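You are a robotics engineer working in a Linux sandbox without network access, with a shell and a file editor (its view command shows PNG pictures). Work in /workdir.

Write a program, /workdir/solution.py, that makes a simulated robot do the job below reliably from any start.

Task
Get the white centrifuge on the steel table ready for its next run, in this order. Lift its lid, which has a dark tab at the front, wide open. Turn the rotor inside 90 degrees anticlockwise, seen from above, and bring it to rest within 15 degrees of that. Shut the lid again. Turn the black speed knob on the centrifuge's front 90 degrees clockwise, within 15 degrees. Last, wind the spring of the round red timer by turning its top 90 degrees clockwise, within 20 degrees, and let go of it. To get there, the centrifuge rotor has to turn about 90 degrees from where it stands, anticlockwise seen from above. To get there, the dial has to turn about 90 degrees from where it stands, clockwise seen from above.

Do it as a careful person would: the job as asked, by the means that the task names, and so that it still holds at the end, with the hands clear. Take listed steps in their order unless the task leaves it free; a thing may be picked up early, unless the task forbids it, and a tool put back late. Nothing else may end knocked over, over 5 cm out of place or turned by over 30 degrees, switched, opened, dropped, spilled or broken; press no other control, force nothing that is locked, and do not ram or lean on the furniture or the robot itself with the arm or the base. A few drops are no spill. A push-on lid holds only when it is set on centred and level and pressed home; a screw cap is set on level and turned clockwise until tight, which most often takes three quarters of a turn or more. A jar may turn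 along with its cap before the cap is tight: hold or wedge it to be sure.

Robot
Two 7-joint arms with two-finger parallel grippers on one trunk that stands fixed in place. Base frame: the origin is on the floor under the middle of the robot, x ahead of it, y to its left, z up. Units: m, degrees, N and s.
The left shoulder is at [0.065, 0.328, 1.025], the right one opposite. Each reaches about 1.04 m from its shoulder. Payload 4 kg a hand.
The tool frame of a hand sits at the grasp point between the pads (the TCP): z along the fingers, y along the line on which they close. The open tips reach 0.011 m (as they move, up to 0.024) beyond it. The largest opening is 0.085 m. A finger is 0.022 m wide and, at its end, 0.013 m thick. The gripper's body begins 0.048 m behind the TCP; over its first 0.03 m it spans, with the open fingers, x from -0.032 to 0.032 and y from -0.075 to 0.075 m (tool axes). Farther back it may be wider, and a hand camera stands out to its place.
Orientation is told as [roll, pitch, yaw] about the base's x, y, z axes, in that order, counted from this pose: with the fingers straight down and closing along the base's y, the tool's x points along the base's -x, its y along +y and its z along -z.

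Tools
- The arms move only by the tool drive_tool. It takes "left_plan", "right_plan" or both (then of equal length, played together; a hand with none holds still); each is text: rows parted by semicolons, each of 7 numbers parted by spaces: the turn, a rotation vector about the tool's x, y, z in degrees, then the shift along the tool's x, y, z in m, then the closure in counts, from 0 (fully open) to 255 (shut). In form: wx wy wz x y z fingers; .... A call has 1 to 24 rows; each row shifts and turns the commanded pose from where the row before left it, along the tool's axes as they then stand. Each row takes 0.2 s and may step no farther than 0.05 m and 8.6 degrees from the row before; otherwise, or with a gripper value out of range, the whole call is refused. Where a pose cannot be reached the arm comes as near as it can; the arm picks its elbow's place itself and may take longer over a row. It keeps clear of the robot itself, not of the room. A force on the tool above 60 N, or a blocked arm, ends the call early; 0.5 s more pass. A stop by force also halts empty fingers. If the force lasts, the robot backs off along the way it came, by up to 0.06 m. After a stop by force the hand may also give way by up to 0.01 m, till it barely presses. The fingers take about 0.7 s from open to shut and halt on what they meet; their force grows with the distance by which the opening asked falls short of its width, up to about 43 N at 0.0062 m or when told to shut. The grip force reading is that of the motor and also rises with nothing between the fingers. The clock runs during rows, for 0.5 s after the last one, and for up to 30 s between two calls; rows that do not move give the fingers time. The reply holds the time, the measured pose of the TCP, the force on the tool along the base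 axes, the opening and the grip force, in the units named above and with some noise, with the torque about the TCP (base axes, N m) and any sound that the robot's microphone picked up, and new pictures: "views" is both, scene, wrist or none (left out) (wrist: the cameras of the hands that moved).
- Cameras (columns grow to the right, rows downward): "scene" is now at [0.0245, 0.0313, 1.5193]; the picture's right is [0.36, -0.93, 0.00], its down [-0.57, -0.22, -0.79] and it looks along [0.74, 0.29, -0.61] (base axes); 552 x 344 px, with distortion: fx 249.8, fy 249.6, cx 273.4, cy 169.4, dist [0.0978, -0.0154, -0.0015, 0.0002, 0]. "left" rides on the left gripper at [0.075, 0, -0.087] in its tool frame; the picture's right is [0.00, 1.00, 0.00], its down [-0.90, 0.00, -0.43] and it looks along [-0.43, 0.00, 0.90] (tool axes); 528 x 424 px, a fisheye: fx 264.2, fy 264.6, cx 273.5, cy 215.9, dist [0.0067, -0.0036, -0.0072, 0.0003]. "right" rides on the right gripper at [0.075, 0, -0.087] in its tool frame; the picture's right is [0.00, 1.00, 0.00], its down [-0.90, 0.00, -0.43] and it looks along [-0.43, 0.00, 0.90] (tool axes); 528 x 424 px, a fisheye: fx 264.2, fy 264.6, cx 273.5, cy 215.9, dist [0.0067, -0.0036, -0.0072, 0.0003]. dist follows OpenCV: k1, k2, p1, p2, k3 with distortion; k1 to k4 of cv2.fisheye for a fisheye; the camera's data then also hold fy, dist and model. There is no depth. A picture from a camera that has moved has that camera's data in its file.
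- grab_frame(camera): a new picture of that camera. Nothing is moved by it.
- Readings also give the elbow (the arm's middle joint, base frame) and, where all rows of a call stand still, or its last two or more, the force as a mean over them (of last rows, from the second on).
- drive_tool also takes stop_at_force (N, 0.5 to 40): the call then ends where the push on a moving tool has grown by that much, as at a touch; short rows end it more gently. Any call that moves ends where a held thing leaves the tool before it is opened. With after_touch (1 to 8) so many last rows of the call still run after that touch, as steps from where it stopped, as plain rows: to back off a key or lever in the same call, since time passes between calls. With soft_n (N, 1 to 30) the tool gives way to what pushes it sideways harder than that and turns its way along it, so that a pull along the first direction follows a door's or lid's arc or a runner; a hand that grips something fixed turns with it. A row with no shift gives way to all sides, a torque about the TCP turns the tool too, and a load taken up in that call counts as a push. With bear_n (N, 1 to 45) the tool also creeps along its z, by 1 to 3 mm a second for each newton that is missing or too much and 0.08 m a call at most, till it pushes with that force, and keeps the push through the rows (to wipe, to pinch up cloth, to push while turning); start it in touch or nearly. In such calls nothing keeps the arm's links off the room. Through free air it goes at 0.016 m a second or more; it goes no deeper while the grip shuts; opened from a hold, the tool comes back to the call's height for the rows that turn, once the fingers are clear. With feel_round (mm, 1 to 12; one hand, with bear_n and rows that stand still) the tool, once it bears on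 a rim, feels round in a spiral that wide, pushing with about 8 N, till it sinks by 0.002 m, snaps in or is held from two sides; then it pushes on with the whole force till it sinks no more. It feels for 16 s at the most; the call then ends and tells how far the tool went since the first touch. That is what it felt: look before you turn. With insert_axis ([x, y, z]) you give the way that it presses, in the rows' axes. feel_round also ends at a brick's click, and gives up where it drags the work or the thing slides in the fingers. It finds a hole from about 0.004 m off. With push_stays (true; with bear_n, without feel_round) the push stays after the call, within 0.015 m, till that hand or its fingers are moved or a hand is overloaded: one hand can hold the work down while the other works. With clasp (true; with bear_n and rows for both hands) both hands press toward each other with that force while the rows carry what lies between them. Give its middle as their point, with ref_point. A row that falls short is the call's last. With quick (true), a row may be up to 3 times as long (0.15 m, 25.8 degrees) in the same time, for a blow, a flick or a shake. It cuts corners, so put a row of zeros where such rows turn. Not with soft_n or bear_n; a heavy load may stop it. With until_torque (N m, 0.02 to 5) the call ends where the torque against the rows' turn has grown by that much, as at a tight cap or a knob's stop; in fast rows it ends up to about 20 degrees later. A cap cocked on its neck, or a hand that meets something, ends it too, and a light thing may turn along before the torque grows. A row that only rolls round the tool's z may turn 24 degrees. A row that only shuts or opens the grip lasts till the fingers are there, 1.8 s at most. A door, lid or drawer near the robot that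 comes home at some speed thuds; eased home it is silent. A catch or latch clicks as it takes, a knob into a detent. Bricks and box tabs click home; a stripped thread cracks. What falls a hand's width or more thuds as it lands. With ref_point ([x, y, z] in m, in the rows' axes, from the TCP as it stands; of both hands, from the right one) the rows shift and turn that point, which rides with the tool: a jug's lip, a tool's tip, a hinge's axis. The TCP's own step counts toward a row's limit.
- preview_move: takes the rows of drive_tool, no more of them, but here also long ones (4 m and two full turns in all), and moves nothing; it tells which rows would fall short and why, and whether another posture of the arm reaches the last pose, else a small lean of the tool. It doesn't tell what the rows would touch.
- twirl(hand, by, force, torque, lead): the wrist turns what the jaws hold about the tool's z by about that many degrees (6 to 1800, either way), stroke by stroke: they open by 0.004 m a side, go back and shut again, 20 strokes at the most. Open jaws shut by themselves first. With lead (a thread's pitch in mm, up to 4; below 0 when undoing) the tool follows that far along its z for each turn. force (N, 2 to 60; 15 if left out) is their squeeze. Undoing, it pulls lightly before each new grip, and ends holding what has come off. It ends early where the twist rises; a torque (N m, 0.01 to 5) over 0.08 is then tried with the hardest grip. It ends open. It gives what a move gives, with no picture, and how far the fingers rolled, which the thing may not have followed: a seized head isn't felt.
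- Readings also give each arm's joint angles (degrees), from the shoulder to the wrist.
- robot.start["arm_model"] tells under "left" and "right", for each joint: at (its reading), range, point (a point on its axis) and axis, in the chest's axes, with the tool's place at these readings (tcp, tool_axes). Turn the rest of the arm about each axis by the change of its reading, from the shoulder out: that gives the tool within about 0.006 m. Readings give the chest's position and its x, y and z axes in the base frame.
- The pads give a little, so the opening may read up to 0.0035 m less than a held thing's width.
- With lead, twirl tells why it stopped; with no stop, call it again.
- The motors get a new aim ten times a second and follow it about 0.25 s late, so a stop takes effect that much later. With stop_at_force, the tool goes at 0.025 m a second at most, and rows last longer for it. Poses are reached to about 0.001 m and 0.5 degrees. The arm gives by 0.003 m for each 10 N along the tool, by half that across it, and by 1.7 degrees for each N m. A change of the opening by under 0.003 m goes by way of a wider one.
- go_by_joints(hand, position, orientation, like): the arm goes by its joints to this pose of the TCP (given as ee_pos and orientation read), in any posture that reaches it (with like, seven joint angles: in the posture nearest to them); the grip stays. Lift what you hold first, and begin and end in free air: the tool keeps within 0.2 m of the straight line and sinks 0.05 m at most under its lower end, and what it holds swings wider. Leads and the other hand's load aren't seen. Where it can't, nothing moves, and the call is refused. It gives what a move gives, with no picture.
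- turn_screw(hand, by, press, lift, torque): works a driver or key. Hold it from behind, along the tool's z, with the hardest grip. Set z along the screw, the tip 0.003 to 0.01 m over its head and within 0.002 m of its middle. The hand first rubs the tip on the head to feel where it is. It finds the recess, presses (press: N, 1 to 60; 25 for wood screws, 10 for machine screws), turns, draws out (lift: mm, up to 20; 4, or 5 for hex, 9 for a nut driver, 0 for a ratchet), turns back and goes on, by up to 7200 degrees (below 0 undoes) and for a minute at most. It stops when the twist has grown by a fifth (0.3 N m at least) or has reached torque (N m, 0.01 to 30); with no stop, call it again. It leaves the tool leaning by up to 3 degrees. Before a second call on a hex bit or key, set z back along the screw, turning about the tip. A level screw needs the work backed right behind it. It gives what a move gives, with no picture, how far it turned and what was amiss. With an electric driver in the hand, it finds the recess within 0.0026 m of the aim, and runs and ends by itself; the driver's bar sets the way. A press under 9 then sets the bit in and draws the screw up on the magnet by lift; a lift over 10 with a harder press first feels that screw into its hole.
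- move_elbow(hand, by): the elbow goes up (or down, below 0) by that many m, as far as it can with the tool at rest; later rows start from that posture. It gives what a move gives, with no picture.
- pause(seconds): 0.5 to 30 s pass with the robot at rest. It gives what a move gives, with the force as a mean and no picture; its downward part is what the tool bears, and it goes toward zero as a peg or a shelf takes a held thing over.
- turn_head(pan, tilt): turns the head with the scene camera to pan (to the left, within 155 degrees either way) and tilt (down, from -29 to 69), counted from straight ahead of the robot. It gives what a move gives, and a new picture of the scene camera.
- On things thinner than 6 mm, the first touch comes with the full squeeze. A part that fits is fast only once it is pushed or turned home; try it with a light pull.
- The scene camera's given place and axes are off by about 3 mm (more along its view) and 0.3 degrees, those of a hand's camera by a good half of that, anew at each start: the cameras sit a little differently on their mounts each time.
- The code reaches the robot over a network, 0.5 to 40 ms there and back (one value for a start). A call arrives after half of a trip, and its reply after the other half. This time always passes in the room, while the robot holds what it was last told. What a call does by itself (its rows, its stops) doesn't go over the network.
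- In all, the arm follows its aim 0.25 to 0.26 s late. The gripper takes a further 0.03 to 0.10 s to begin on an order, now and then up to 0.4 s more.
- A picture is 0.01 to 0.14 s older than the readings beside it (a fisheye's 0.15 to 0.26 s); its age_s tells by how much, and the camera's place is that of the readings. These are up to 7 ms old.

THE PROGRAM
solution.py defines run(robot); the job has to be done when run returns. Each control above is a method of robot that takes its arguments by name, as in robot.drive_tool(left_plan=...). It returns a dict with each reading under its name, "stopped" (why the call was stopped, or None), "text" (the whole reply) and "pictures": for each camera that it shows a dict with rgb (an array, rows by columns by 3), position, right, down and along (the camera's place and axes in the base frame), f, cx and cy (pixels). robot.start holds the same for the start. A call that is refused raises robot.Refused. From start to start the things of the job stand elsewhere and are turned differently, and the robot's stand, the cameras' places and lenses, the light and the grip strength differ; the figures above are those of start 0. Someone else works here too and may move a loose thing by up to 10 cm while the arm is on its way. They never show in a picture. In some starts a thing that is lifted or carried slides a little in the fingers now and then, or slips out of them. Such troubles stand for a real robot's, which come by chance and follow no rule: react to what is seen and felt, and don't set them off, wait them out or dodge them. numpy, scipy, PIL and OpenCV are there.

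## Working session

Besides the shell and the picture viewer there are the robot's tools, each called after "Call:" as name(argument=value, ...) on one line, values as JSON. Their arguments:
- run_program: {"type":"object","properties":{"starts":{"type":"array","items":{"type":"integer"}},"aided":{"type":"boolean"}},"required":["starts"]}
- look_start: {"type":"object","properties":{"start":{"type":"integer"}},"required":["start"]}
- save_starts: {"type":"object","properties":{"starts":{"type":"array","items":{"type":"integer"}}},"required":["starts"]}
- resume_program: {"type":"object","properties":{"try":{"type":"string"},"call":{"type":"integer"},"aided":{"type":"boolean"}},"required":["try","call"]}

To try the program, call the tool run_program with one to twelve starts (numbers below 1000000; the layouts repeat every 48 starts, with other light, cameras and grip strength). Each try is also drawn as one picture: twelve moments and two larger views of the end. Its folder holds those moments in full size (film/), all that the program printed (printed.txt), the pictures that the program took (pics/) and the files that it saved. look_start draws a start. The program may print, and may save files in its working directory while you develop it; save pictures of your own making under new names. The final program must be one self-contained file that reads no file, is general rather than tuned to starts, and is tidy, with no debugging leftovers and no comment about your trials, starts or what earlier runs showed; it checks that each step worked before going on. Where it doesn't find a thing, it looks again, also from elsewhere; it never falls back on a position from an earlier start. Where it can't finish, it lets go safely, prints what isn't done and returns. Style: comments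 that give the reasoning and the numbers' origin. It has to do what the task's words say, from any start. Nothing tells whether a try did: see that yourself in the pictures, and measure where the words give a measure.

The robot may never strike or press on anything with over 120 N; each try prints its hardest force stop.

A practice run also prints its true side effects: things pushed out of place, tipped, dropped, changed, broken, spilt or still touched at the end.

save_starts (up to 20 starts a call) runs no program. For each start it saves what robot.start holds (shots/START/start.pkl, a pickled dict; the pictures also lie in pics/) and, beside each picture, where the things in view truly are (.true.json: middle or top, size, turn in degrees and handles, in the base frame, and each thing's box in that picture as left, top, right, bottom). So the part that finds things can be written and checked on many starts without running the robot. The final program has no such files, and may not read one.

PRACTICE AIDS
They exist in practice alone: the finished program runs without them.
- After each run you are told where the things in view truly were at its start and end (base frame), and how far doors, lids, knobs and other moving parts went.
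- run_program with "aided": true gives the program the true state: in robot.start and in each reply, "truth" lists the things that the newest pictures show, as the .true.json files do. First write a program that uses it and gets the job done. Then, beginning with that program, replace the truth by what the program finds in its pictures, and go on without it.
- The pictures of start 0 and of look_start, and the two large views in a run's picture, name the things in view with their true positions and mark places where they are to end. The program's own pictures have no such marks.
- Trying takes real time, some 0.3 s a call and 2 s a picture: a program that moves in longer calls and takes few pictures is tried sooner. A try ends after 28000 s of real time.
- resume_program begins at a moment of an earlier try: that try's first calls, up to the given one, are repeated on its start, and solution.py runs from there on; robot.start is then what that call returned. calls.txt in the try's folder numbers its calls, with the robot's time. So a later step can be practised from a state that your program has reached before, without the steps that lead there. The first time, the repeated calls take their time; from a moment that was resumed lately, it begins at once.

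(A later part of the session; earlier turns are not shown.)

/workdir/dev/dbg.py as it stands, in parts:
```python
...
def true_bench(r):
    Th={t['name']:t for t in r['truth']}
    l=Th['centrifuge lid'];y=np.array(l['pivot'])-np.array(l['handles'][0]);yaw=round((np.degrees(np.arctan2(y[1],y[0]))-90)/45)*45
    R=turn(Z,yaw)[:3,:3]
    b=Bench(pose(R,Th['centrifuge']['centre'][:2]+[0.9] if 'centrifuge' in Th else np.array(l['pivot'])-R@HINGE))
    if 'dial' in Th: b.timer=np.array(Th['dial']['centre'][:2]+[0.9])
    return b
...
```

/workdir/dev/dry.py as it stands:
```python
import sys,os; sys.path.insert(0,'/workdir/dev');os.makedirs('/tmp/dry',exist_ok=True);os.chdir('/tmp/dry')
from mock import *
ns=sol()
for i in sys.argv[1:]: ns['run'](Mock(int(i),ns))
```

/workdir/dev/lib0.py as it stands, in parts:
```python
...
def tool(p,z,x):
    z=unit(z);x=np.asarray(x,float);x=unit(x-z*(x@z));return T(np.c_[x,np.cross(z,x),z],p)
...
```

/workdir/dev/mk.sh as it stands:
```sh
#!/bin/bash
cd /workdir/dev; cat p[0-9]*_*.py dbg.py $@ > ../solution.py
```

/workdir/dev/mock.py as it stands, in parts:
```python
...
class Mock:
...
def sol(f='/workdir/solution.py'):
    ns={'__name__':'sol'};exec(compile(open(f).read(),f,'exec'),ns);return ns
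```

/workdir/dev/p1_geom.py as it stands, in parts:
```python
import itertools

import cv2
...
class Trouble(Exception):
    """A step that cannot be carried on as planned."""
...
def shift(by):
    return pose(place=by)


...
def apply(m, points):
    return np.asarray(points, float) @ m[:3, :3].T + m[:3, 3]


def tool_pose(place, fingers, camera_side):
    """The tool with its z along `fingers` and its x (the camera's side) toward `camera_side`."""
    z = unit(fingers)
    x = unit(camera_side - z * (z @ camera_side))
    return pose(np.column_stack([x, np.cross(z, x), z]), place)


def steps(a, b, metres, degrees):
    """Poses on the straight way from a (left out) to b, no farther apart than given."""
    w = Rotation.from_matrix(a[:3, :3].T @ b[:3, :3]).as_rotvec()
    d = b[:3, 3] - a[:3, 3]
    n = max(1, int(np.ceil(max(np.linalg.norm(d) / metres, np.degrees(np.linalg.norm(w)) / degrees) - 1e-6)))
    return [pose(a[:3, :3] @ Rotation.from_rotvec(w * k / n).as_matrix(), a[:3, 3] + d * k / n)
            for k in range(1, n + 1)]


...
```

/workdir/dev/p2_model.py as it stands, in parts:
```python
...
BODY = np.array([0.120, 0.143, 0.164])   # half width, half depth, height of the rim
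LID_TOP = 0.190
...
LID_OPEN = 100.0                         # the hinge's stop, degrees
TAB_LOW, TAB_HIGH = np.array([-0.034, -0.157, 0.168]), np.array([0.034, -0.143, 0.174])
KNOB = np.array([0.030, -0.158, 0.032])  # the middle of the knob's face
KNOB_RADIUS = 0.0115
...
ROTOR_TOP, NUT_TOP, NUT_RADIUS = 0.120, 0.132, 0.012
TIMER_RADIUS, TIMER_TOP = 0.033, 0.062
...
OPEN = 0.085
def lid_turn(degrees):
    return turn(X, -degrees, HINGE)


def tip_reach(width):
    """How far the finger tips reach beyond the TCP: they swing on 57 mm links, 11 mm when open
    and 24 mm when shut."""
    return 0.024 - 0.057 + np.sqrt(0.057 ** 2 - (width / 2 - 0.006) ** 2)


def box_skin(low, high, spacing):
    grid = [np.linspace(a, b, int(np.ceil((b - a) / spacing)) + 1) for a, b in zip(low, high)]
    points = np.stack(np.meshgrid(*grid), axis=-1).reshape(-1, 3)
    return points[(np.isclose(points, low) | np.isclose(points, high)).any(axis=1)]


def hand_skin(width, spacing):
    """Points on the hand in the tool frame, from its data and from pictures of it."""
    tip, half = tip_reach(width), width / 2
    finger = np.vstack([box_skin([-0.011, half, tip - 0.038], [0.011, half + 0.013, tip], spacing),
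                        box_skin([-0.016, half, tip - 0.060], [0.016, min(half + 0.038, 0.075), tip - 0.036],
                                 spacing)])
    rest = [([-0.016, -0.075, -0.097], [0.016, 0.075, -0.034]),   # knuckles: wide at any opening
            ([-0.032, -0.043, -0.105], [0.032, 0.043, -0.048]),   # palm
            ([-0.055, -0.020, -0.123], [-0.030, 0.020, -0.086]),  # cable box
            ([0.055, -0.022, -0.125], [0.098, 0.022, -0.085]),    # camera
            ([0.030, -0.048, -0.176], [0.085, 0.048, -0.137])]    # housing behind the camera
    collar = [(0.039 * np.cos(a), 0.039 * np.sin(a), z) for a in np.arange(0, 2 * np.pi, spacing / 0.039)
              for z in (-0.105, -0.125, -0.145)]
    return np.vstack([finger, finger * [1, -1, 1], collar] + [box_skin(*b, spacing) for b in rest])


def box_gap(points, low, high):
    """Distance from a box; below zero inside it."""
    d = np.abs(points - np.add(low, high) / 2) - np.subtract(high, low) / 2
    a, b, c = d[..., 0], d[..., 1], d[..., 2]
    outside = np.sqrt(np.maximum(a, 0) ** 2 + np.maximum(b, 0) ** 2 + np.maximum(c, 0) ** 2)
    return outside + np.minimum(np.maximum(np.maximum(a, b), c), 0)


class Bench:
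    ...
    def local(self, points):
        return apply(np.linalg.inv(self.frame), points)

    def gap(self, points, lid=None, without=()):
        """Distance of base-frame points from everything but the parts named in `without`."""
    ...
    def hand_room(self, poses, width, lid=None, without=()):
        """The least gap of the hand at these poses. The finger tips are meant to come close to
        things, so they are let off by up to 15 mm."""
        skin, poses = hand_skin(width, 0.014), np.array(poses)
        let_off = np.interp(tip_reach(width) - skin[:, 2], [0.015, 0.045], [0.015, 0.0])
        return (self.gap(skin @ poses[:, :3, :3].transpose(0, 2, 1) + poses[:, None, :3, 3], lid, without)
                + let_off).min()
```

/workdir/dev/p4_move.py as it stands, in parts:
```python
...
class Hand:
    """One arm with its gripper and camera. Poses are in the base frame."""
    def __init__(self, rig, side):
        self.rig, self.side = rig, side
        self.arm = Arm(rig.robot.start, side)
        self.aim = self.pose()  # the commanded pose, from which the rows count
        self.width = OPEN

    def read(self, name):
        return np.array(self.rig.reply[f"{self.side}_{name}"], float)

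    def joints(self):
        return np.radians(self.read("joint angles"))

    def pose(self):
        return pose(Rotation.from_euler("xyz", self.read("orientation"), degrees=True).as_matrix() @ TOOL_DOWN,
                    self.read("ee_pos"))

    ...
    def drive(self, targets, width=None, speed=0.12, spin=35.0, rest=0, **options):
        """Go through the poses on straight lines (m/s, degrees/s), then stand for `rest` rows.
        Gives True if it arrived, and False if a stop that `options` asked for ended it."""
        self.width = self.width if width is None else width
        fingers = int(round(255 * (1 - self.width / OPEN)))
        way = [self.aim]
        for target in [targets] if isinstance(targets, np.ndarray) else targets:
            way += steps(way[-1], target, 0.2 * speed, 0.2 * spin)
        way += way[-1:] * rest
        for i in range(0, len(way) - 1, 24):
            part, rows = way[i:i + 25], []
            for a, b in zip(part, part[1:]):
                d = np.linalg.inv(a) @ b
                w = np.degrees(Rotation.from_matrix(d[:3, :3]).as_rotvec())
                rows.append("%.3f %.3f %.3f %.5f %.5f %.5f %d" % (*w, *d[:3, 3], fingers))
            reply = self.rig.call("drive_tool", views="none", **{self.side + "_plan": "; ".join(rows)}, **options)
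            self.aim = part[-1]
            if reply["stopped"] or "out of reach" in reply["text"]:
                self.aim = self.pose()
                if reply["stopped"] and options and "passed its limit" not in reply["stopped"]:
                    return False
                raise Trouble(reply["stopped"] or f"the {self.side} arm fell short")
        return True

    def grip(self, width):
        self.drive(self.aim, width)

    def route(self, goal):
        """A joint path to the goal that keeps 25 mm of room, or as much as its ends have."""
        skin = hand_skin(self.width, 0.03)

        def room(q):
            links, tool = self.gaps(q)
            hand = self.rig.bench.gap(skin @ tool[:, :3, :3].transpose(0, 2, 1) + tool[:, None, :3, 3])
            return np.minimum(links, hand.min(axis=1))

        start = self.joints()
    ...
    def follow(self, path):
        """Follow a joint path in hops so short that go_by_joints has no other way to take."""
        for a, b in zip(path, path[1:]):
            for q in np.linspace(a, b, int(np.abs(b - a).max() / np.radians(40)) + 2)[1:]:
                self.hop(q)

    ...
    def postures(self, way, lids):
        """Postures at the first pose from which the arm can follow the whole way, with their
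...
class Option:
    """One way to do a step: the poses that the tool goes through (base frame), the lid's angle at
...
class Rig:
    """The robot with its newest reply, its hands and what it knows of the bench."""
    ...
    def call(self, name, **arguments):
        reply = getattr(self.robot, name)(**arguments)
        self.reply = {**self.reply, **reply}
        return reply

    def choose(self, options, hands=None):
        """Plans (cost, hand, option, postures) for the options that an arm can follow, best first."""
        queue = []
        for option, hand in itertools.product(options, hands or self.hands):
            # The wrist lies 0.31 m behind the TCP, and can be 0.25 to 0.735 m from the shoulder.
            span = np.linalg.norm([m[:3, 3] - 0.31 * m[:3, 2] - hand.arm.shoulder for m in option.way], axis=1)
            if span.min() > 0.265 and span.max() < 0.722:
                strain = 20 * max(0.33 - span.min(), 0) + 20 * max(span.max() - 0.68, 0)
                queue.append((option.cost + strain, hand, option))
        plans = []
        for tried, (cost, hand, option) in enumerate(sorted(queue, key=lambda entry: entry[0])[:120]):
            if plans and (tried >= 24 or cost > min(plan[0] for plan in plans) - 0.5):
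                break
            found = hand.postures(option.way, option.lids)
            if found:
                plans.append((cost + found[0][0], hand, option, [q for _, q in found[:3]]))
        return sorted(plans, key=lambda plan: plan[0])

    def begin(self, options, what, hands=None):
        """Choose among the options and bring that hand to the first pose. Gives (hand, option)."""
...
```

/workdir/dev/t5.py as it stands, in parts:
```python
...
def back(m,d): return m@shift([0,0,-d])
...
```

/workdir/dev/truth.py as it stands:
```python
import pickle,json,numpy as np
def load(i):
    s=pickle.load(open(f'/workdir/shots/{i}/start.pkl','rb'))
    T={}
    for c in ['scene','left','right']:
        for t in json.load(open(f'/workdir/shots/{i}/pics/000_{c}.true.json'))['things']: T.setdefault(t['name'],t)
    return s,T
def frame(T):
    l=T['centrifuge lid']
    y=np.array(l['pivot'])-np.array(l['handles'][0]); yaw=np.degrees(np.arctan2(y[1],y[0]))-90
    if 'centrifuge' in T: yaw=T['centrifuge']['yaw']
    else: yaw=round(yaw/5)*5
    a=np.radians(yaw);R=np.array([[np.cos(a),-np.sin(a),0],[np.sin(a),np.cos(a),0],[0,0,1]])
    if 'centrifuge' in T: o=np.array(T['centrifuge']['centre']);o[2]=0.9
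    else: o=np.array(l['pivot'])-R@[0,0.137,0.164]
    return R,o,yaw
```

```bash
cd /workdir/dev; python3 - <<'E'
s=open('p2_model.py').read()
s=s.replace("np.array([-0.034, -0.157, 0.168]), np.array([0.034, -0.143, 0.174])","np.array([-0.035, -0.157, 0.168]), np.array([0.035, -0.143, 0.174])")
i=s.index("def hand_skin");j=s.index("def box_gap")
s=s[:i]+'''def finger_boxes(width):
    """Both fingers in the tool frame, each as its end piece and the link behind it."""
    tip, half = tip_reach(width), width / 2
    one = np.array([[[-0.011, half, tip - 0.038], [0.011, half + 0.013, tip]],
                    [[-0.016, half, tip - 0.060], [0.016, min(half + 0.038, 0.075), tip - 0.036]]])
    return [*one, *np.sort(one * [1, -1, 1], axis=1)]


@functools.lru_cache(None)
def hand_skin(width, spacing):
    """Points on the hand in the tool frame, from its data sheet and from pictures of it."""
    rest = [([-0.016, -0.075, -0.097], [0.016, 0.075, -0.034]),   # knuckles: wide at any opening
            ([-0.032, -0.043, -0.105], [0.032, 0.043, -0.048]),   # palm
            ([-0.055, -0.020, -0.123], [-0.030, 0.020, -0.086]),  # cable box
            ([0.055, -0.022, -0.125], [0.098, 0.022, -0.085]),    # camera
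            ([0.030, -0.048, -0.176], [0.085, 0.048, -0.137])]    # housing behind the camera
    collar = [(0.039 * np.cos(a), 0.039 * np.sin(a), z) for a in np.arange(0, 2 * np.pi, spacing / 0.039)
              for z in (-0.105, -0.125, -0.145)]
    return np.vstack([collar] + [box_skin(*box, spacing) for box in finger_boxes(width) + rest])


'''+s[j:]
open('p2_model.py','w').write(s)
s=open('p1_geom.py').read()
s=s.replace("import itertools\n","import functools\nimport itertools\n")
s=s.replace("def steps(a","""def back(tool, by):
    \"\"\"The tool drawn back along its fingers.\"\"\"
    return tool @ shift([0, 0, -by])


def steps(a""")
open('p1_geom.py','w').write(s)
s=open('p4_move.py').read()
s=s.replace("""        self.width = OPEN

""","""        self.width = OPEN
        self.home = self.joints()

""",1)
s=s.replace("""            self.aim = part[-1]
""","""            self.aim = self.pose() if "bear_n" in options else part[-1]
""")
s=s.replace("""        self.drive(self.aim, width)
""","""        self.drive(self.aim, width)

    def holds(self):
        \"\"\"Whether something keeps the fingers from closing as far as they were told to.\"\"\"
        return self.read("grip_width") > self.width + 0.0025

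    def look(self):
        self.rig.call("pause", seconds=0.5)  # a fisheye's picture is up to 0.26 s old
        return self.rig.look(self.side)
""")
s=s.replace("""            hand = self.rig.bench.gap(skin @ tool[:, :3, :3].transpose(0, 2, 1) + tool[:, None, :3, 3])
            return np.minimum(links, hand.min(axis=1))
""","""            points = skin @ tool[:, :3, :3].transpose(0, 2, 1) + tool[:, None, :3, 3]
            # The timer may be moved at any time, so the hand travels above its height.
            hand = np.minimum(self.rig.bench.gap(points), self.rig.bench.local(points)[..., 2] - TIMER_TOP + 0.005)
            return np.minimum(links, hand.min(axis=1))
""")
s=s.replace("""    def choose(self""","""    def look(self, camera):
        reply = self.call("grab_frame", camera=camera)
        return Picture(reply["pictures"][camera], next((h for h in self.hands if h.side == camera), None))

    def choose(self""")
open('p4_move.py','w').write(s)
E
cat > p6_steps.py <<'E'


# ---------------------------------------------------------------- the lid

TAB_WIDTH = TAB_HIGH[0] - TAB_LOW[0]
SQUEEZE = 0.007  # the opening asked falls this short of a thing's width: about the full grip force


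def tab_pose(lid, pitch):
    """The tool (centrifuge's frame) pinching the tab across its width, with the fingers pitched up
    from level. No arm reaches far enough to swing round with the lid, so the tab pivots between
    the pads. The pads' nearest corner stays 1.5 mm off the lid's front, and their middle at least
    6 mm, as a pivot would keep it. Seen along the lid, steep fingers need more lap over the tab."""
    slant = np.radians(pitch + lid)
    fingers = np.array([0, np.cos(slant), np.sin(slant)])
    off = max(0.0015 + 0.011 * abs(fingers[2]) + 0.010 * max(-fingers[1], 0), 0.006)
    lap = np.interp(pitch + lid, [-45, 70, 110], [-0.0015, 0.0, 0.003])
    tip = np.array([0, TAB_HIGH[1] - off, (TAB_LOW[2] + TAB_HIGH[2]) / 2 + lap])
    return lid_turn(lid) @ tool_pose(tip - tip_reach(TAB_WIDTH) * fingers, fingers, np.cross(X, fingers))


def lid_options(bench, first, last):
    """Ways to swing the lid. The less the tab has to pivot, the better it stays in the pads."""
    lids, options = np.linspace(first, last, 21), []
    for shut, wide, early in itertools.product((-25, -35, -45), (-30, -15, -2, 10, 20), (False, True)):
        middle = max(wide - 10, -25) if early else (shut + wide) / 2
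        pitches = np.interp(lids, [0, 35, LID_OPEN], [shut, middle, wide])
        arc = [tab_pose(*angles) for angles in zip(lids, pitches)]
        poses = [bench.frame @ m for m in [back(arc[0], 0.09), *arc, back(arc[-1], 0.09)]]
        options.append(Option(poses, 0.05 * (wide - shut) + 0.01 * middle, [first, *lids, last], arc=arc, pitch=shut))
    return options


def feel_lid(hand, bench, pitch):
    """A hand camera sits some mm off its given place, too much for a 6 mm tab. A light touch of
    the open finger tips on the lid's top and one on its front, beside the tab, take that out."""
    axes = tab_pose(0, pitch)[:3, :3]
    for edge, spot, way in ((-0.011, [0, -BODY[1] + 0.02, LID_TOP], -Z), (0.011, [0, -BODY[1], 0.178], Y)):
        corner = np.array([edge, 0, tip_reach(OPEN)])
        far, near, beyond = (bench.frame @ pose(axes, spot + way * d - axes @ corner) for d in (-0.04, -0.01, 0.012))
        hand.drive([far, near])
        if hand.drive(beyond, speed=0.006, stop_at_force=2.5):
            raise Trouble("the lid is not felt where it is seen")
        bench.frame = bench.frame @ shift(way * ((bench.local(apply(hand.pose(), corner)) - spot) @ way))
        hand.drive(far)


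def swing_lid(hand, bench, option):
    """Pinch the tab and carry it along the arc."""
    hand.drive(bench.frame @ back(option.arc[0], 0.03))
    if not hand.drive(bench.frame @ option.arc[0], stop_at_force=10):
        raise Trouble("the fingers met something on their way to the tab")
    hand.grip(TAB_WIDTH - SQUEEZE)
    if not hand.holds():
        raise Trouble("the fingers missed the tab")
    # The grip has drawn the hand onto the tab's middle, which tells where that is.
    bench.frame = bench.frame @ shift(X * bench.local(hand.pose()[:3, 3])[0])
    arc = [bench.frame @ m for m in option.arc]
    try:
        hand.drive(arc, speed=0.09)
    except Trouble:
        if hand.holds():  # let go half way, the lid would fall: take it back first
            here = np.argmin([np.linalg.norm(m[:3, 3] - hand.aim[:3, 3]) for m in arc])
            hand.drive(arc[here::-1], speed=0.05)
        raise


def leave_lid(hand, bench, wanted):
    hand.grip(OPEN)
    hand.drive(back(hand.aim, 0.09))
    seen = lid_angle(hand.look(), bench)
    if seen is None or abs(seen - wanted) > 4:
        raise Trouble(f"the lid is not seen at {wanted:.0f} degrees")
    bench.lid = wanted


def open_lid(rig):
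    bench = rig.bench
    hand, option = rig.begin(lid_options(bench, 0, LID_OPEN - 2), "the lid's tab")
    frame = fit_machine(hand.look(), bench.frame)
    if frame is None or np.linalg.norm(frame[:3, 3] - bench.frame[:3, 3]) > 0.03:
        raise Trouble("the centrifuge is not where it was seen")
    bench.frame = frame
    feel_lid(hand, bench, option.pitch)
    swing_lid(hand, bench, option)  # the last 2 degrees it leans back by itself
    leave_lid(hand, bench, LID_OPEN)


def shut_lid(rig):
    bench = rig.bench
    hand, option = rig.begin(lid_options(bench, LID_OPEN, 3), "the lid's tab")
    seen = lid_angle(hand.look(), bench)
    if seen is None or abs(seen - LID_OPEN) > 4:
        raise Trouble("the open lid is not where it was left")
    swing_lid(hand, bench, option)
    # Eased home: the last 15 mm go slowly, until the rim pushes back.
    hand.drive([bench.frame @ tab_pose(lid, option.pitch) for lid in (0, -2)], speed=0.01, stop_at_force=5)
    leave_lid(hand, bench, 0)


# ---------------------------------------------------------------- the three round parts

STROKE = 32.0  # short enough for any reach, and told apart from no turn on a rotor with 8 holes


class RoundPart:
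    """Something to be pinched and turned about its axis. Its frame has z along the axis, toward the
    hand, and its origin on the plane that the finger tips have to stay off. A hold is (tilt of the
    fingers from the axis, direction of that lean, +1 for the camera on the side away from the
    axis); the pads are parallel to the axis in all of them."""
    press = 0

    def __init__(self, rig):
        self.rig, self.bench = rig, rig.bench
        self.turned = 0.0  # anticlockwise, seen from the hand

    def grasp(self, hold, angle=0.0):
        tilt, lean, side = hold
        t = np.radians(tilt)
        fingers, outward = -np.array([np.sin(t), 0, np.cos(t)]), np.array([np.cos(t), 0, -np.sin(t)])
        # The pads' lowest corner is 3 mm off the plane, placed so that they cover most of the part.
        corner = np.array([np.interp(tilt, [0, 45, 90], [0.011, 0.002, -0.007]), 0, 0.003])
        place = corner - 0.011 * outward - tip_reach(2 * self.radius) * fingers
        return self.frame() @ turn(Z, lean + angle) @ tool_pose(place, fingers, side * outward)

    def lookout(self, hold):
        return back(self.grasp(hold), 0.08)

    def sweep(self, hold, by):
        """From the lookout in to the part, round with it, and out again."""
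        arc = [self.grasp(hold, a) for a in np.linspace(-by / 2, by / 2, 5)]
        return [self.lookout(hold), back(arc[0], 0.04), *arc, back(arc[-1], 0.04), self.lookout(hold)]

    def room(self, hold):
        return self.bench.hand_room(self.sweep(hold, STROKE), self.opening, without=self.touches)

    def options(self):
        rooms = [(hold, self.room(hold)) for hold in itertools.product(self.tilts, self.leans, self.sides)]
        return [Option(self.sweep(hold, STROKE), 150 * max(0.018 - room, 0) + self.cost(*hold), hold=hold)
                for hold, room in rooms if room > 0.005]

    def stroke(self, hand, hold, by):
        _, before, first, *arc, after, lookout = self.sweep(hold, by)
        hand.drive(before)
        if not hand.drive(first, stop_at_force=8):
            raise Trouble(f"the fingers met something on their way to the {self.name}")
        hand.grip(2 * self.radius - SQUEEZE)
        if not hand.holds():
            raise Trouble(f"the fingers missed the {self.name}")
        bear = {}
        if self.press:
            bear = dict(bear_n=self.press, insert_axis=(hand.aim[:3, :3].T @ -Z).tolist())
            arc = [hand.aim] * 5 + arc  # a second for the push to build up
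        hand.drive(arc, spin=20, rest=3, **bear)  # the rows at rest bring the part to a stand
        hand.grip(self.opening)
        hand.drive([after, lookout])

    def turn(self):
        hand = None
        for _ in range(10):
            if hand is None:
                hand, option = self.rig.begin(self.options(), f"the {self.name}")
                hand.grip(self.opening)
                marks = self.marks(hand.look())
            if np.linalg.norm(self.lookout(option.hold)[:3, 3] - option.way[0][:3, 3]) > 0.02 \
                    or self.room(option.hold) < 0.002:
                hand = None  # the timer has been moved
                continue
            left = self.goal - self.turned
            by = left / np.ceil(abs(left) / STROKE)
            self.stroke(hand, option.hold, by)
            before, marks = marks, self.marks(hand.look())
            self.turned += self.turn_between(before, marks, by)
            if abs(self.goal - self.turned) < 5:
                hand.grip(OPEN)
                return
        raise Trouble(f"the {self.name} has turned by {abs(self.turned):.0f} degrees")


class Rotor(RoundPart):
    """Turned by the nut on its hub."""
    name, goal, radius, opening, touches = "rotor", 90.0, NUT_RADIUS, 0.045, ("nut",)
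    tilts, leans, sides = (0, 12, 22, 30, 36), range(0, 360, 20), (1, -1)

    def frame(self):
        return self.bench.frame @ shift([0, 0, ROTOR_TOP])

    def cost(self, tilt, lean, side):
        return 0.02 * tilt


class Knob(RoundPart):
    """It sits too low for a level hand, so the fingers come from above, the camera outside."""
    name, goal, radius, opening, touches = "speed knob", -90.0, KNOB_RADIUS, 0.040, ("knob",)
    tilts, leans, sides = (40, 47, 53, 58, 62, 65), range(-32, 33, 8), (-1,)

    def frame(self):
        return self.bench.frame @ pose(np.column_stack([Z, X * -1, -Y]), [KNOB[0], -BODY[1], KNOB[2]])

    def cost(self, tilt, lean, side):
        return 0.02 * tilt


class Timer(RoundPart):
    """It stands loose, and its own weight does not keep its base from turning along with the top;
    pressed on the table with 10 N it stays. It runs back as it ticks, hence 2 degrees to spare."""
    name, goal, radius, opening, touches = "timer", -92.0, 0.031, OPEN, ("timer",)
    tilts, leans, sides = (0, 15, 30, 45, 58, 70), range(0, 360, 20), (1, -1)
    press = 10

    def frame(self):
        return shift(self.bench.timer + [0, 0, 0.036])

    def lookout(self, hold):
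        return shift([0, 0, 0.045]) @ back(self.grasp(hold), 0.05)

    def cost(self, tilt, lean, side):
        return 0.02 * abs(tilt - 25) + (side < 0)


def go_home(rig):
    for hand in rig.hands:
        if np.abs(hand.joints() - hand.home).max() > 0.1:
            hand.follow(hand.route(hand.home) or [])
E
cat > stub.py <<'E'
class Picture:
    def __init__(s,d,hand): s.d=d
def _t(rig,n):
    return {t['name']:t for t in rig.reply.get('truth',[])}.get(n)
MOCK=False
def fit_machine(p,frame): return frame
def lid_angle(p,bench):
    if MOCK: return 100 if bench.local(p.d['position']*0+LAST[0])[2]>0.35 else 0
    return _t(RIG,'centrifuge lid')['now']
LAST=[0]
_look=Hand.look
def _lk(s): LAST[0]=s.pose()[:3,3];return _look(s)
Hand.look=_lk
def _marks(s,p):
    if MOCK: return None
    t=_t(RIG,{'rotor':'centrifuge rotor','speed knob':'centrifuge speed knob','timer':'dial'}[s.name])
    d=_t(RIG,'dial')
    if d: s.bench.timer=np.array(d['centre'][:2]+[0.9])
    return t['now']*np.sign(s.goal)
RoundPart.marks=_marks
RoundPart.turn_between=lambda s,a,b,by: by if MOCK else b-a
_begin=Rig.begin
def _bg(s,o,what,hands=None):
    t=time.time();H,o2=_begin(s,o,what,hands);print('PLAN',what,H.side,getattr(o2,'hold',None) or [round(np.degrees(np.arcsin(o2.arc[i][2,2]))) for i in (0,7,13,-1)],'%d options %.1fs cost %.1f'%(len(o),time.time()-t,o2.cost));return H,o2
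Rig.begin=_bg
def run(robot):
    global RIG,MOCK
    MOCK=type(robot).__name__=='Mock'
    rig=RIG=Rig(robot);b=rig.bench=true_bench(robot.start);C0=b.frame
    if MOCK:
        global feel_lid
        feel_lid=lambda *a:None;Hand.holds=lambda s:True
    open_lid(rig);print('FRAME',(np.linalg.inv(C0)@b.frame)[:3,3]*1e3)
    Rotor(rig).turn();shut_lid(rig);print('FRAME',(np.linalg.inv(C0)@b.frame)[:3,3]*1e3)
    rig.look('scene')
    Knob(rig).turn()
    if b.timer is None: b.timer=np.array([0.6,-0.66,0.9])
    go_home(rig);rig.look('scene')
    Timer(rig).turn();go_home(rig)
E
./mk.sh stub.py; for i in 0 1 2 3 4 5 7 19; do echo == $i; python3 dry.py $i 2>&1 | grep -E '^PLAN|Trouble|Error' ; done
```

```text
== 0
PLAN the lid's tab left [-45, -30, -23, -15] 30 options 1.9s cost 1.2
PLAN the rotor left (12, 200, -1) 136 options 0.2s cost 0.2
PLAN the lid's tab left [-15, -23, -30, -44] 30 options 1.7s cost 1.2
PLAN the speed knob left (62, 24, -1) 2 options 0.6s cost 3.1
PLAN the timer left (30, 180, 1) 90 options 0.7s cost 0.1
== 1
PLAN the lid's tab left [-45, -24, -14, -3] 30 options 2.1s cost 1.9
PLAN the rotor left (22, 180, 1) 136 options 0.3s cost 0.4
PLAN the lid's tab left [-2, -13, -23, -43] 30 options 2.3s cost 1.9
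PLAN the speed knob left (53, 16, -1) 38 options 1.0s cost 1.1
PLAN the timer right (30, 180, 1) 146 options 0.8s cost 0.1
== 2
PLAN the lid's tab left [-45, -24, -14, -3] 30 options 2.0s cost 1.9
PLAN the rotor left (22, 180, 1) 136 options 0.3s cost 0.4
PLAN the lid's tab left [-2, -13, -23, -43] 30 options 2.3s cost 1.9
PLAN the speed knob left (65, 8, -1) 23 options 0.7s cost 3.1
PLAN the timer left (15, 220, 1) 95 options 1.2s cost 0.2
== 3
PLAN the lid's tab left [-45, -24, -14, -3] 30 options 2.8s cost 1.9
PLAN the rotor left (22, 180, 1) 136 options 0.2s cost 0.4
PLAN the lid's tab left [-2, -13, -23, -43] 30 options 2.3s cost 1.9
PLAN the speed knob left (53, 16, -1) 38 options 1.0s cost 1.1
PLAN the timer right (58, 200, 1) 53 options 0.2s cost 0.7
== 4
PLAN the lid's tab right [-45, -38, -34, -30] 30 options 1.0s cost 0.4
PLAN the rotor right (0, 160, 1) 136 options 1.2s cost 0.0
PLAN the lid's tab right [-30, -34, -37, -44] 30 options 0.5s cost 0.4
    raise Trouble(f"no arm has a clear way to {what}")
sol.Trouble: no arm has a clear way to the speed knob
== 5
PLAN the lid's tab right [-35, -19, -11, -3] 30 options 1.9s cost 1.5
PLAN the rotor right (30, 260, -1) 136 options 0.6s cost 2.3
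PLAN the lid's tab right [-2, -8, -13, -24] 30 options 1.4s cost 1.0
PLAN the speed knob right (47, 0, -1) 38 options 1.5s cost 0.9
PLAN the timer right (30, 180, 1) 131 options 0.5s cost 0.1
== 7
PLAN the lid's tab right [-45, -38, -34, -30] 30 options 0.6s cost 0.4
PLAN the rotor right (12, 200, -1) 136 options 0.9s cost 0.2
PLAN the lid's tab right [-30, -34, -37, -44] 30 options 0.9s cost 0.4
PLAN the speed knob right (58, -16, -1) 38 options 1.6s cost 1.2
    raise Trouble(reply["stopped"] or f"the {self.side} arm fell short")
sol.Trouble: the right arm fell short
== 19
PLAN the lid's tab left [-25, -27, -29, -30] 30 options 0.6s cost -0.5
PLAN the rotor left (0, 340, -1) 136 options 1.2s cost 0.0
PLAN the lid's tab left [-30, -29, -28, -25] 30 options 0.2s cost -0.5
PLAN the speed knob left (47, 0, -1) 38 options 1.0s cost 0.9
PLAN the timer left (15, 140, 1) 174 options 0.6s cost 0.2
```

```bash
cd /workdir/dev; python3 dry.py 7 2>&1 | grep -A40 'speed knob' | cut -c1-150 | head -40; cat > /tmp/k.py <<'E'
import sys; sys.path.insert(0,'/workdir/dev')
from mock import *
ns=sol();globals().update({k:v for k,v in ns.items() if k[0]!='_'})
for i in (4,25,7):
    m=Mock(i,ns);rig=Rig(m);b=rig.bench=true_bench(m.start);K=Knob(rig);H=rig.hands[1]
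    print('start',i)
    for tilt in (53,58,62,65,67):
        row=[]
        for lean in range(-40,41,8):
            h=(tilt,lean,-1);way=K.sweep(h,32);sp=min(np.linalg.norm(w[:3,3]-0.31*w[:3,2]-H.arm.shoulder) for w in way)
            o=Option(way,0);p=H.postures(o.way,o.lids)
            row.append('%3.0f/%3.0f/%s'%(K.room(h)*1e3,sp*1e3,'%.1f'%p[0][0] if p else ' - '))
        print(tilt,*row)
E
python3 /tmp/k.py
```

```text
PLAN the speed knob right (58, -16, -1) 38 options 1.5s cost 1.2
#71 dr r t94 [  52.5 -210.3  110.4] F [ 0.6  0.2 -0.1] M [ 0.    0.03 -0.01] w85.2 g0 [-84, 1, -35, 125, -44, 52, -108]   
#72 pause {'seconds': 0.5}  
#73 snap right 
#74 dr r t95 [  30.8 -189.1   79.6] F [ 0.6  0.2 -0.1] M [ 0.    0.03 -0.01] w85.2 g0 [-77, -3, -44, 132, -43, 29, -114]   
#75 dr r t96 [  30.2 -167.9   45.7] F [ 0.6  0.2 -0.1] M [ 0.    0.03 -0.01] w85.2 g0 [-71, 7, -47, 134, -35, 15, -123]   
#76 dr r t97 [  30.2 -167.9   45.7] F [ 0.6  0.2 -0.1] M [ 0.    0.03 -0.01] w85.2 g0 [-71, 7, -47, 134, -35, 15, -123]   
#77 dr r t99 [  37.1 -167.9   43.8] F [ 0.6  0.2 -0.1] M [ 0.    0.03 -0.01] w85.2 g0 [-85, 27, -47, 124, -41, 38, -114]   
#78 dr r t100 [  37.1 -167.9   43.8] F [ 0.6  0.2 -0.1] M [ 0.    0.03 -0.01] w85.2 g0 [-85, 27, -47, 124, -41, 38, -114]   
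#79 dr r t101 [  52.5 -210.3  110.4] F [ 0.6  0.2 -0.1] M [ 0.    0.03 -0.01] w85.2 g0 [-99, 2, -50, 124, -43, 51, -109]   
#80 pause {'seconds': 0.5}  
#81 snap right 
#82 dr r t103 [  30.8 -189.1   79.6] F [ 0.6  0.2 -0.1] M [ 0.    0.03 -0.01] w85.2 g0 [-93, -4, -58, 132, -45, 31, -111]   
#83 dr r t103 [  30.2 -167.9   45.7] F [ 0.6  0.2 -0.1] M [ 0.    0.03 -0.01] w85.2 g0 [-79, 9, -58, 134, -25, 13, -133]   
#84 dr r t104 [  30.2 -167.9   45.7] F [ 0.6  0.2 -0.1] M [ 0.    0.03 -0.01] w85.2 g0 [-79, 9, -58, 134, -25, 13, -133]   
#85 dr r t107 [  37.1 -167.9   43.8] F [ 0.6  0.2 -0.1] M [ 0.    0.03 -0.01] w85.2 g0 [-93, 32, -60, 124, -29, 32, -126]   
#86 dr r t108 [  37.1 -167.9   43.8] F [ 0.6  0.2 -0.1] M [ 0.    0.03 -0.01] w85.2 g0 [-93, 32, -60, 124, -29, 32, -126]   
#87 dr r t109 [  52.5 -210.3  110.4] F [ 0.6  0.2 -0.1] M [ 0.    0.03 -0.01] w85.2 g0 [-122, 7, -77, 124, -36, 47, -115]   
#88 pause {'seconds': 0.5}  
#89 snap right 
#90 dr r t110 [  30.8 -189.1   79.6] F [ 0.6  0.2 -0.1] M [ 0.    0.03 -0.01] w85.2 g0 [-119, -13, -74, 132, -58, 42, -96]   
#91 dr r t111 [  30.2 -167.9   45.7] F [ 0.6  0.2 -0.1] M [ 0.    0.03 -0.01] w85.2 g0 [-144, -14, -102, 134, -68, 37, -87]   
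#92 dr r t112 [  30.2 -167.9   45.7] F [ 0.6  0.2 -0.1] M [ 0.    0.03 -0.01] w85.2 g0 [-144, -14, -102, 134, -68, 37, -87]   
#93 dr r t113 [  25.8 -165.5   44.6] F [ 0.6  0.2 -0.1] M [ 0.    0.03 -0.01] w85.2 g0 [-175, -28, -110, 126, -69, 76, -81]  out of reach 
Traceback (most recent call last):
  File "/workdir/dev/dry.py", line 4, in <module>
    for i in sys.argv[1:]: ns['run'](Mock(int(i),ns))
                           ~~~~~~~~~^^^^^^^^^^^^^^^^^
  File "/workdir/solution.py", line 780, in run
    Knob(rig).turn()
    ~~~~~~~~~~~~~~^^
  File "/workdir/solution.py", line 657, in turn
    self.stroke(hand, option.hold, by)
    ~~~~~~~~~~~^^^^^^^^^^^^^^^^^^^^^^^
  File "/workdir/solution.py", line 640, in stroke
    hand.drive(arc, spin=20, rest=3, **bear)  # the rows at rest bring the part to a stand
    ~~~~~~~~~~^^^^^^^^^^^^^^^^^^^^^^^^^^^^^^
  File "/workdir/solution.py", line 346, in drive
    raise Trouble(reply["stopped"] or f"the {self.side} arm fell short")
sol.Trouble: the right arm fell short
start 4
53 -13/254/ -   -3/243/ -   -3/233/ -   -6/224/ -  -15/218/ -  -18/213/ -  -22/210/ -  -23/210/ -  -28/210/ -  -31/210/ -  -31/210/ - 
58 -11/280/2.5  -1/269/2.8  -1/260/ -   -3/251/ -  -11/245/ -  -14/241/ -  -18/238/ -  -21/238/ -  -26/238/ -  -28/238/ -  -29/238/ - 
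62 -10/301/2.2   1/290/2.5   1/281/2.9  -2/273/3.1  -9/267/ -  -12/263/ -  -16/260/ -  -18/260/ -  -26/260/ -  -29/260/ -  -29/260/ - 
65  -8/316/2.1   2/306/2.4   3/297/2.7  -1/289/2.9  -7/283/3.1 -10/279/3.2 -14/277/ -  -15/277/ -  -23/277/ -  -31/277/ -  -31/277/ - 
67  -8/326/2.0   3/316/2.3   1/307/2.6   0/300/2.8  -6/294/3.0  -9/290/3.1 -12/288/3.3 -14/288/3.3 -22/288/3.3 -29/288/3.3 -30/288/3.5
start 25
53 -13/287/2.4  -3/271/2.8   7/255/ -   18/240/ -   19/226/ -   19/213/ -   19/203/ -   18/195/ -    7/190/ -   -3/189/ -  -13/189/ - 
58 -11/312/1.9  -1/296/2.3  10/280/2.7  18/266/ -   18/252/ -   18/240/ -   18/230/ -   18/223/ -   10/218/ -   -1/217/ -  -11/217/ - 
62 -10/331/1.6   1/315/2.1  11/300/2.6  11/286/2.9  11/273/3.3  11/261/ -   11/252/ -   11/245/ -   11/241/ -    1/240/ -  -10/240/ - 
65  -8/345/1.5   2/330/2.0   6/315/2.4   6/301/2.8   6/289/3.2   6/277/3.6   6/268/ -    6/262/ -    6/258/ -    2/257/ -   -8/257/ - 
67  -8/355/1.5   3/340/1.9   1/325/2.3   1/312/2.7   1/299/3.2   1/288/3.5   1/279/3.6   1/273/3.9   1/269/ -    1/268/ -   -8/268/ - 
start 7
53 -13/318/1.9  -3/303/2.3   7/288/2.6  18/274/2.9  19/261/ -   19/250/ -   19/240/ -   18/233/ -    7/229/ -   -3/227/ -  -13/227/ - 
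58 -11/343/1.3  -1/328/1.7  10/314/2.2  18/301/2.5  18/288/3.1  18/277/3.0  18/268/ -   18/261/ -   10/257/ -   -1/256/ -  -11/256/ - 
62 -10/363/1.0   1/349/1.5  11/335/1.9  11/322/2.3  11/310/3.1  11/299/2.8  11/290/3.0  11/284/ -   11/280/ -    1/279/ -  -10/279/ - 
65  -8/379/0.9   2/364/1.3   6/351/1.8   6/338/2.1   6/326/3.1   6/316/2.6   6/307/2.8   6/301/2.9   6/297/2.9   2/296/3.0  -8/296/ - 
67  -8/389/1.0   3/375/1.2   1/361/1.7   1/348/2.1   1/337/2.9   1/327/2.6   1/318/2.7   1/312/2.8   1/308/2.8   1/307/2.8  -8/307/2.9
```

```bash
cd /workdir/dev; python3 - <<'E'
s=open('p6_steps.py').read()
i=s.index("    def room(self, hold):");j=s.index("class Rotor")
s=s[:i]+'''    def room(self, way):
        return self.bench.hand_room(way, self.opening, without=self.touches)

    def options(self, way_of):
        """The holds for which way_of(hold) leaves the hand 5 mm of room; 18 mm is ample."""
        options = []
        for hold in itertools.product(self.tilts, self.leans, self.sides):
            way = way_of(hold)
            room = self.room(way)
            if room > 0.005:
                options.append(Option(way, 150 * max(0.018 - room, 0) + self.cost(*hold), hold=hold))
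        return options

    def take(self, hand, grasp):
        hand.drive(back(grasp, 0.04))
        if not hand.drive(grasp, stop_at_force=8):
            raise Trouble(f"the fingers met something on their way to the {self.name}")
        hand.grip(2 * self.radius - SQUEEZE)
        if not hand.holds():
            raise Trouble(f"the fingers missed the {self.name}")

    def stroke(self, hand, hold, by):
        _, _, first, *arc, after, lookout = self.sweep(hold, by)
        posture = hand.joints()
        self.take(hand, first)
        bear = {}
        if self.press:
            bear = dict(bear_n=self.press, insert_axis=(hand.aim[:3, :3].T @ -Z).tolist())
            arc = [hand.aim] * 5 + arc  # a second for the push to build up
        hand.drive(arc, spin=20, rest=3, **bear)  # the rows at rest bring the part to a stand
        hand.grip(self.opening)
        hand.drive([after, lookout])
        if np.abs(hand.joints() - posture).max() > 0.25:  # the elbow wanders from stroke to stroke
            hand.follow([hand.joints(), posture])

    def turn(self):
        hand = None
        for _ in range(10):
            if hand is None:
                hand, option = self.rig.begin(self.options(self.sweep), f"the {self.name}")
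                hand.grip(self.opening)
                marks = self.marks(hand.look())
            way = self.sweep(option.hold)
            if np.linalg.norm(way[0][:3, 3] - option.way[0][:3, 3]) > 0.02 or self.room(way) < 0.002:
                hand = None  # the timer has been moved
                continue
            left = self.goal - self.turned
            by = left / np.ceil(abs(left) / STROKE)
            self.stroke(hand, option.hold, by)
            before, marks = marks, self.marks(hand.look())
            self.turned += self.turn_between(before, marks, by)
            if abs(self.goal - self.turned) < 5:
                hand.grip(OPEN)
                return
        raise Trouble(f"the {self.name} has turned by {abs(self.turned):.0f} degrees")


'''+s[j:]
s=s.replace("def sweep(self, hold, by):","def sweep(self, hold, by=STROKE):")
s=s.replace('''def go_home(rig):''','''    def slide(self, place):
        """Slide it over the table; it is never lifted, so it cannot fall."""
        def way_of(hold):
            there, grasp = shift(place - self.bench.timer), self.grasp(hold)
            return [self.lookout(hold), back(grasp, 0.04), grasp, there @ grasp, there @ back(grasp, 0.04),
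                    there @ self.lookout(hold)]

        hand, option = self.rig.begin(self.options(way_of), "the timer")
        hand.grip(OPEN)
        self.marks(hand.look())
        _, _, grasp, end, *out = way = way_of(option.hold)
        if np.linalg.norm(grasp[:3, 3] - self.bench.timer) > 0.2 or self.room(way) < 0.002:
            raise Trouble("the timer has been moved")
        self.take(hand, grasp)
        hand.drive(end, speed=0.04)
        hand.grip(OPEN)
        hand.drive(out)
        self.bench.timer = place
        self.marks(hand.look())


def clear_knob(rig, knob, timer):
    """If the timer leaves no hand room at the knob, slide it to the nearest place where it does."""
    bench, place = rig.bench, rig.bench.timer
    if rig.choose(knob.options(knob.sweep)):
        return
    try:
        bench.timer = None
        plans = rig.choose(knob.options(knob.sweep))
        if not plans:
            raise Trouble("no arm reaches the speed knob")
        way = knob.sweep(plans[0][2].hold)
        enough = min(knob.room(way) - 0.001, 0.015)
        for far, angle in itertools.product((0.04, 0.06, 0.08, 0.10, 0.13), range(0, 360, 30)):
            aside = bench.timer = place + far * apply(bench.frame @ turn(Z, angle), X) - far * bench.frame[:3, 3]
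            # In front of the machine, 25 mm from it, and 10 mm inside the table's edge.
            if -0.257 < bench.local(aside)[1] < -0.2 and knob.room(way) > enough:
                break
    finally:
        bench.timer = place
    timer.slide(aside)


def go_home(rig):''')
s=s.replace('''    def cost(self, tilt, lean, side):
        return 0.02 * abs(tilt - 25) + (side < 0)


''','''    def cost(self, tilt, lean, side):
        return 0.02 * abs(tilt - 25) + (side < 0)

''')
open('p6_steps.py','w').write(s)
s=open('stub.py').read()
s=s.replace("    Knob(rig).turn()\n","    K,T=Knob(rig),Timer(rig);p0=b.timer;clear_knob(rig,K,T);K.turn()\n    if p0 is not None and np.linalg.norm(b.timer-p0)>0.02: T.slide(p0)\n")
open('stub.py','w').write(s)
E
./mk.sh stub.py; for i in 4 7 25; do echo == $i; python3 dry.py $i 2>&1 | grep -E '^PLAN|Trouble|Error' ; done
```

```text
== 4
PLAN the lid's tab right [-45, -38, -34, -30] 30 options 0.8s cost 0.4
PLAN the rotor right (0, 160, 1) 136 options 1.0s cost 0.0
PLAN the lid's tab right [-30, -34, -37, -44] 30 options 0.5s cost 0.4
PLAN the timer right (15, 140, 1) 57 options 0.8s cost 0.2
PLAN the speed knob right (62, -24, -1) 6 options 0.8s cost 2.4
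PLAN the timer right (15, 140, 1) 57 options 0.9s cost 0.2
PLAN the timer right (15, 180, 1) 46 options 0.5s cost 0.2
== 7
PLAN the lid's tab right [-45, -38, -34, -30] 30 options 0.7s cost 0.4
PLAN the rotor right (12, 200, -1) 136 options 1.0s cost 0.2
PLAN the lid's tab right [-30, -34, -37, -44] 30 options 0.8s cost 0.4
PLAN the speed knob right (58, -16, -1) 38 options 2.0s cost 1.2
PLAN the timer right (30, 200, 1) 118 options 0.5s cost 0.1
== 25
PLAN the lid's tab right [-45, -38, -34, -30] 30 options 1.1s cost 0.4
PLAN the rotor right (0, 200, -1) 136 options 1.1s cost 0.0
PLAN the lid's tab right [-30, -34, -37, -44] 30 options 0.7s cost 0.4
PLAN the speed knob right (62, -24, -1) 38 options 0.9s cost 2.4
PLAN the timer right (30, 180, 1) 126 options 0.1s cost 0.1
```

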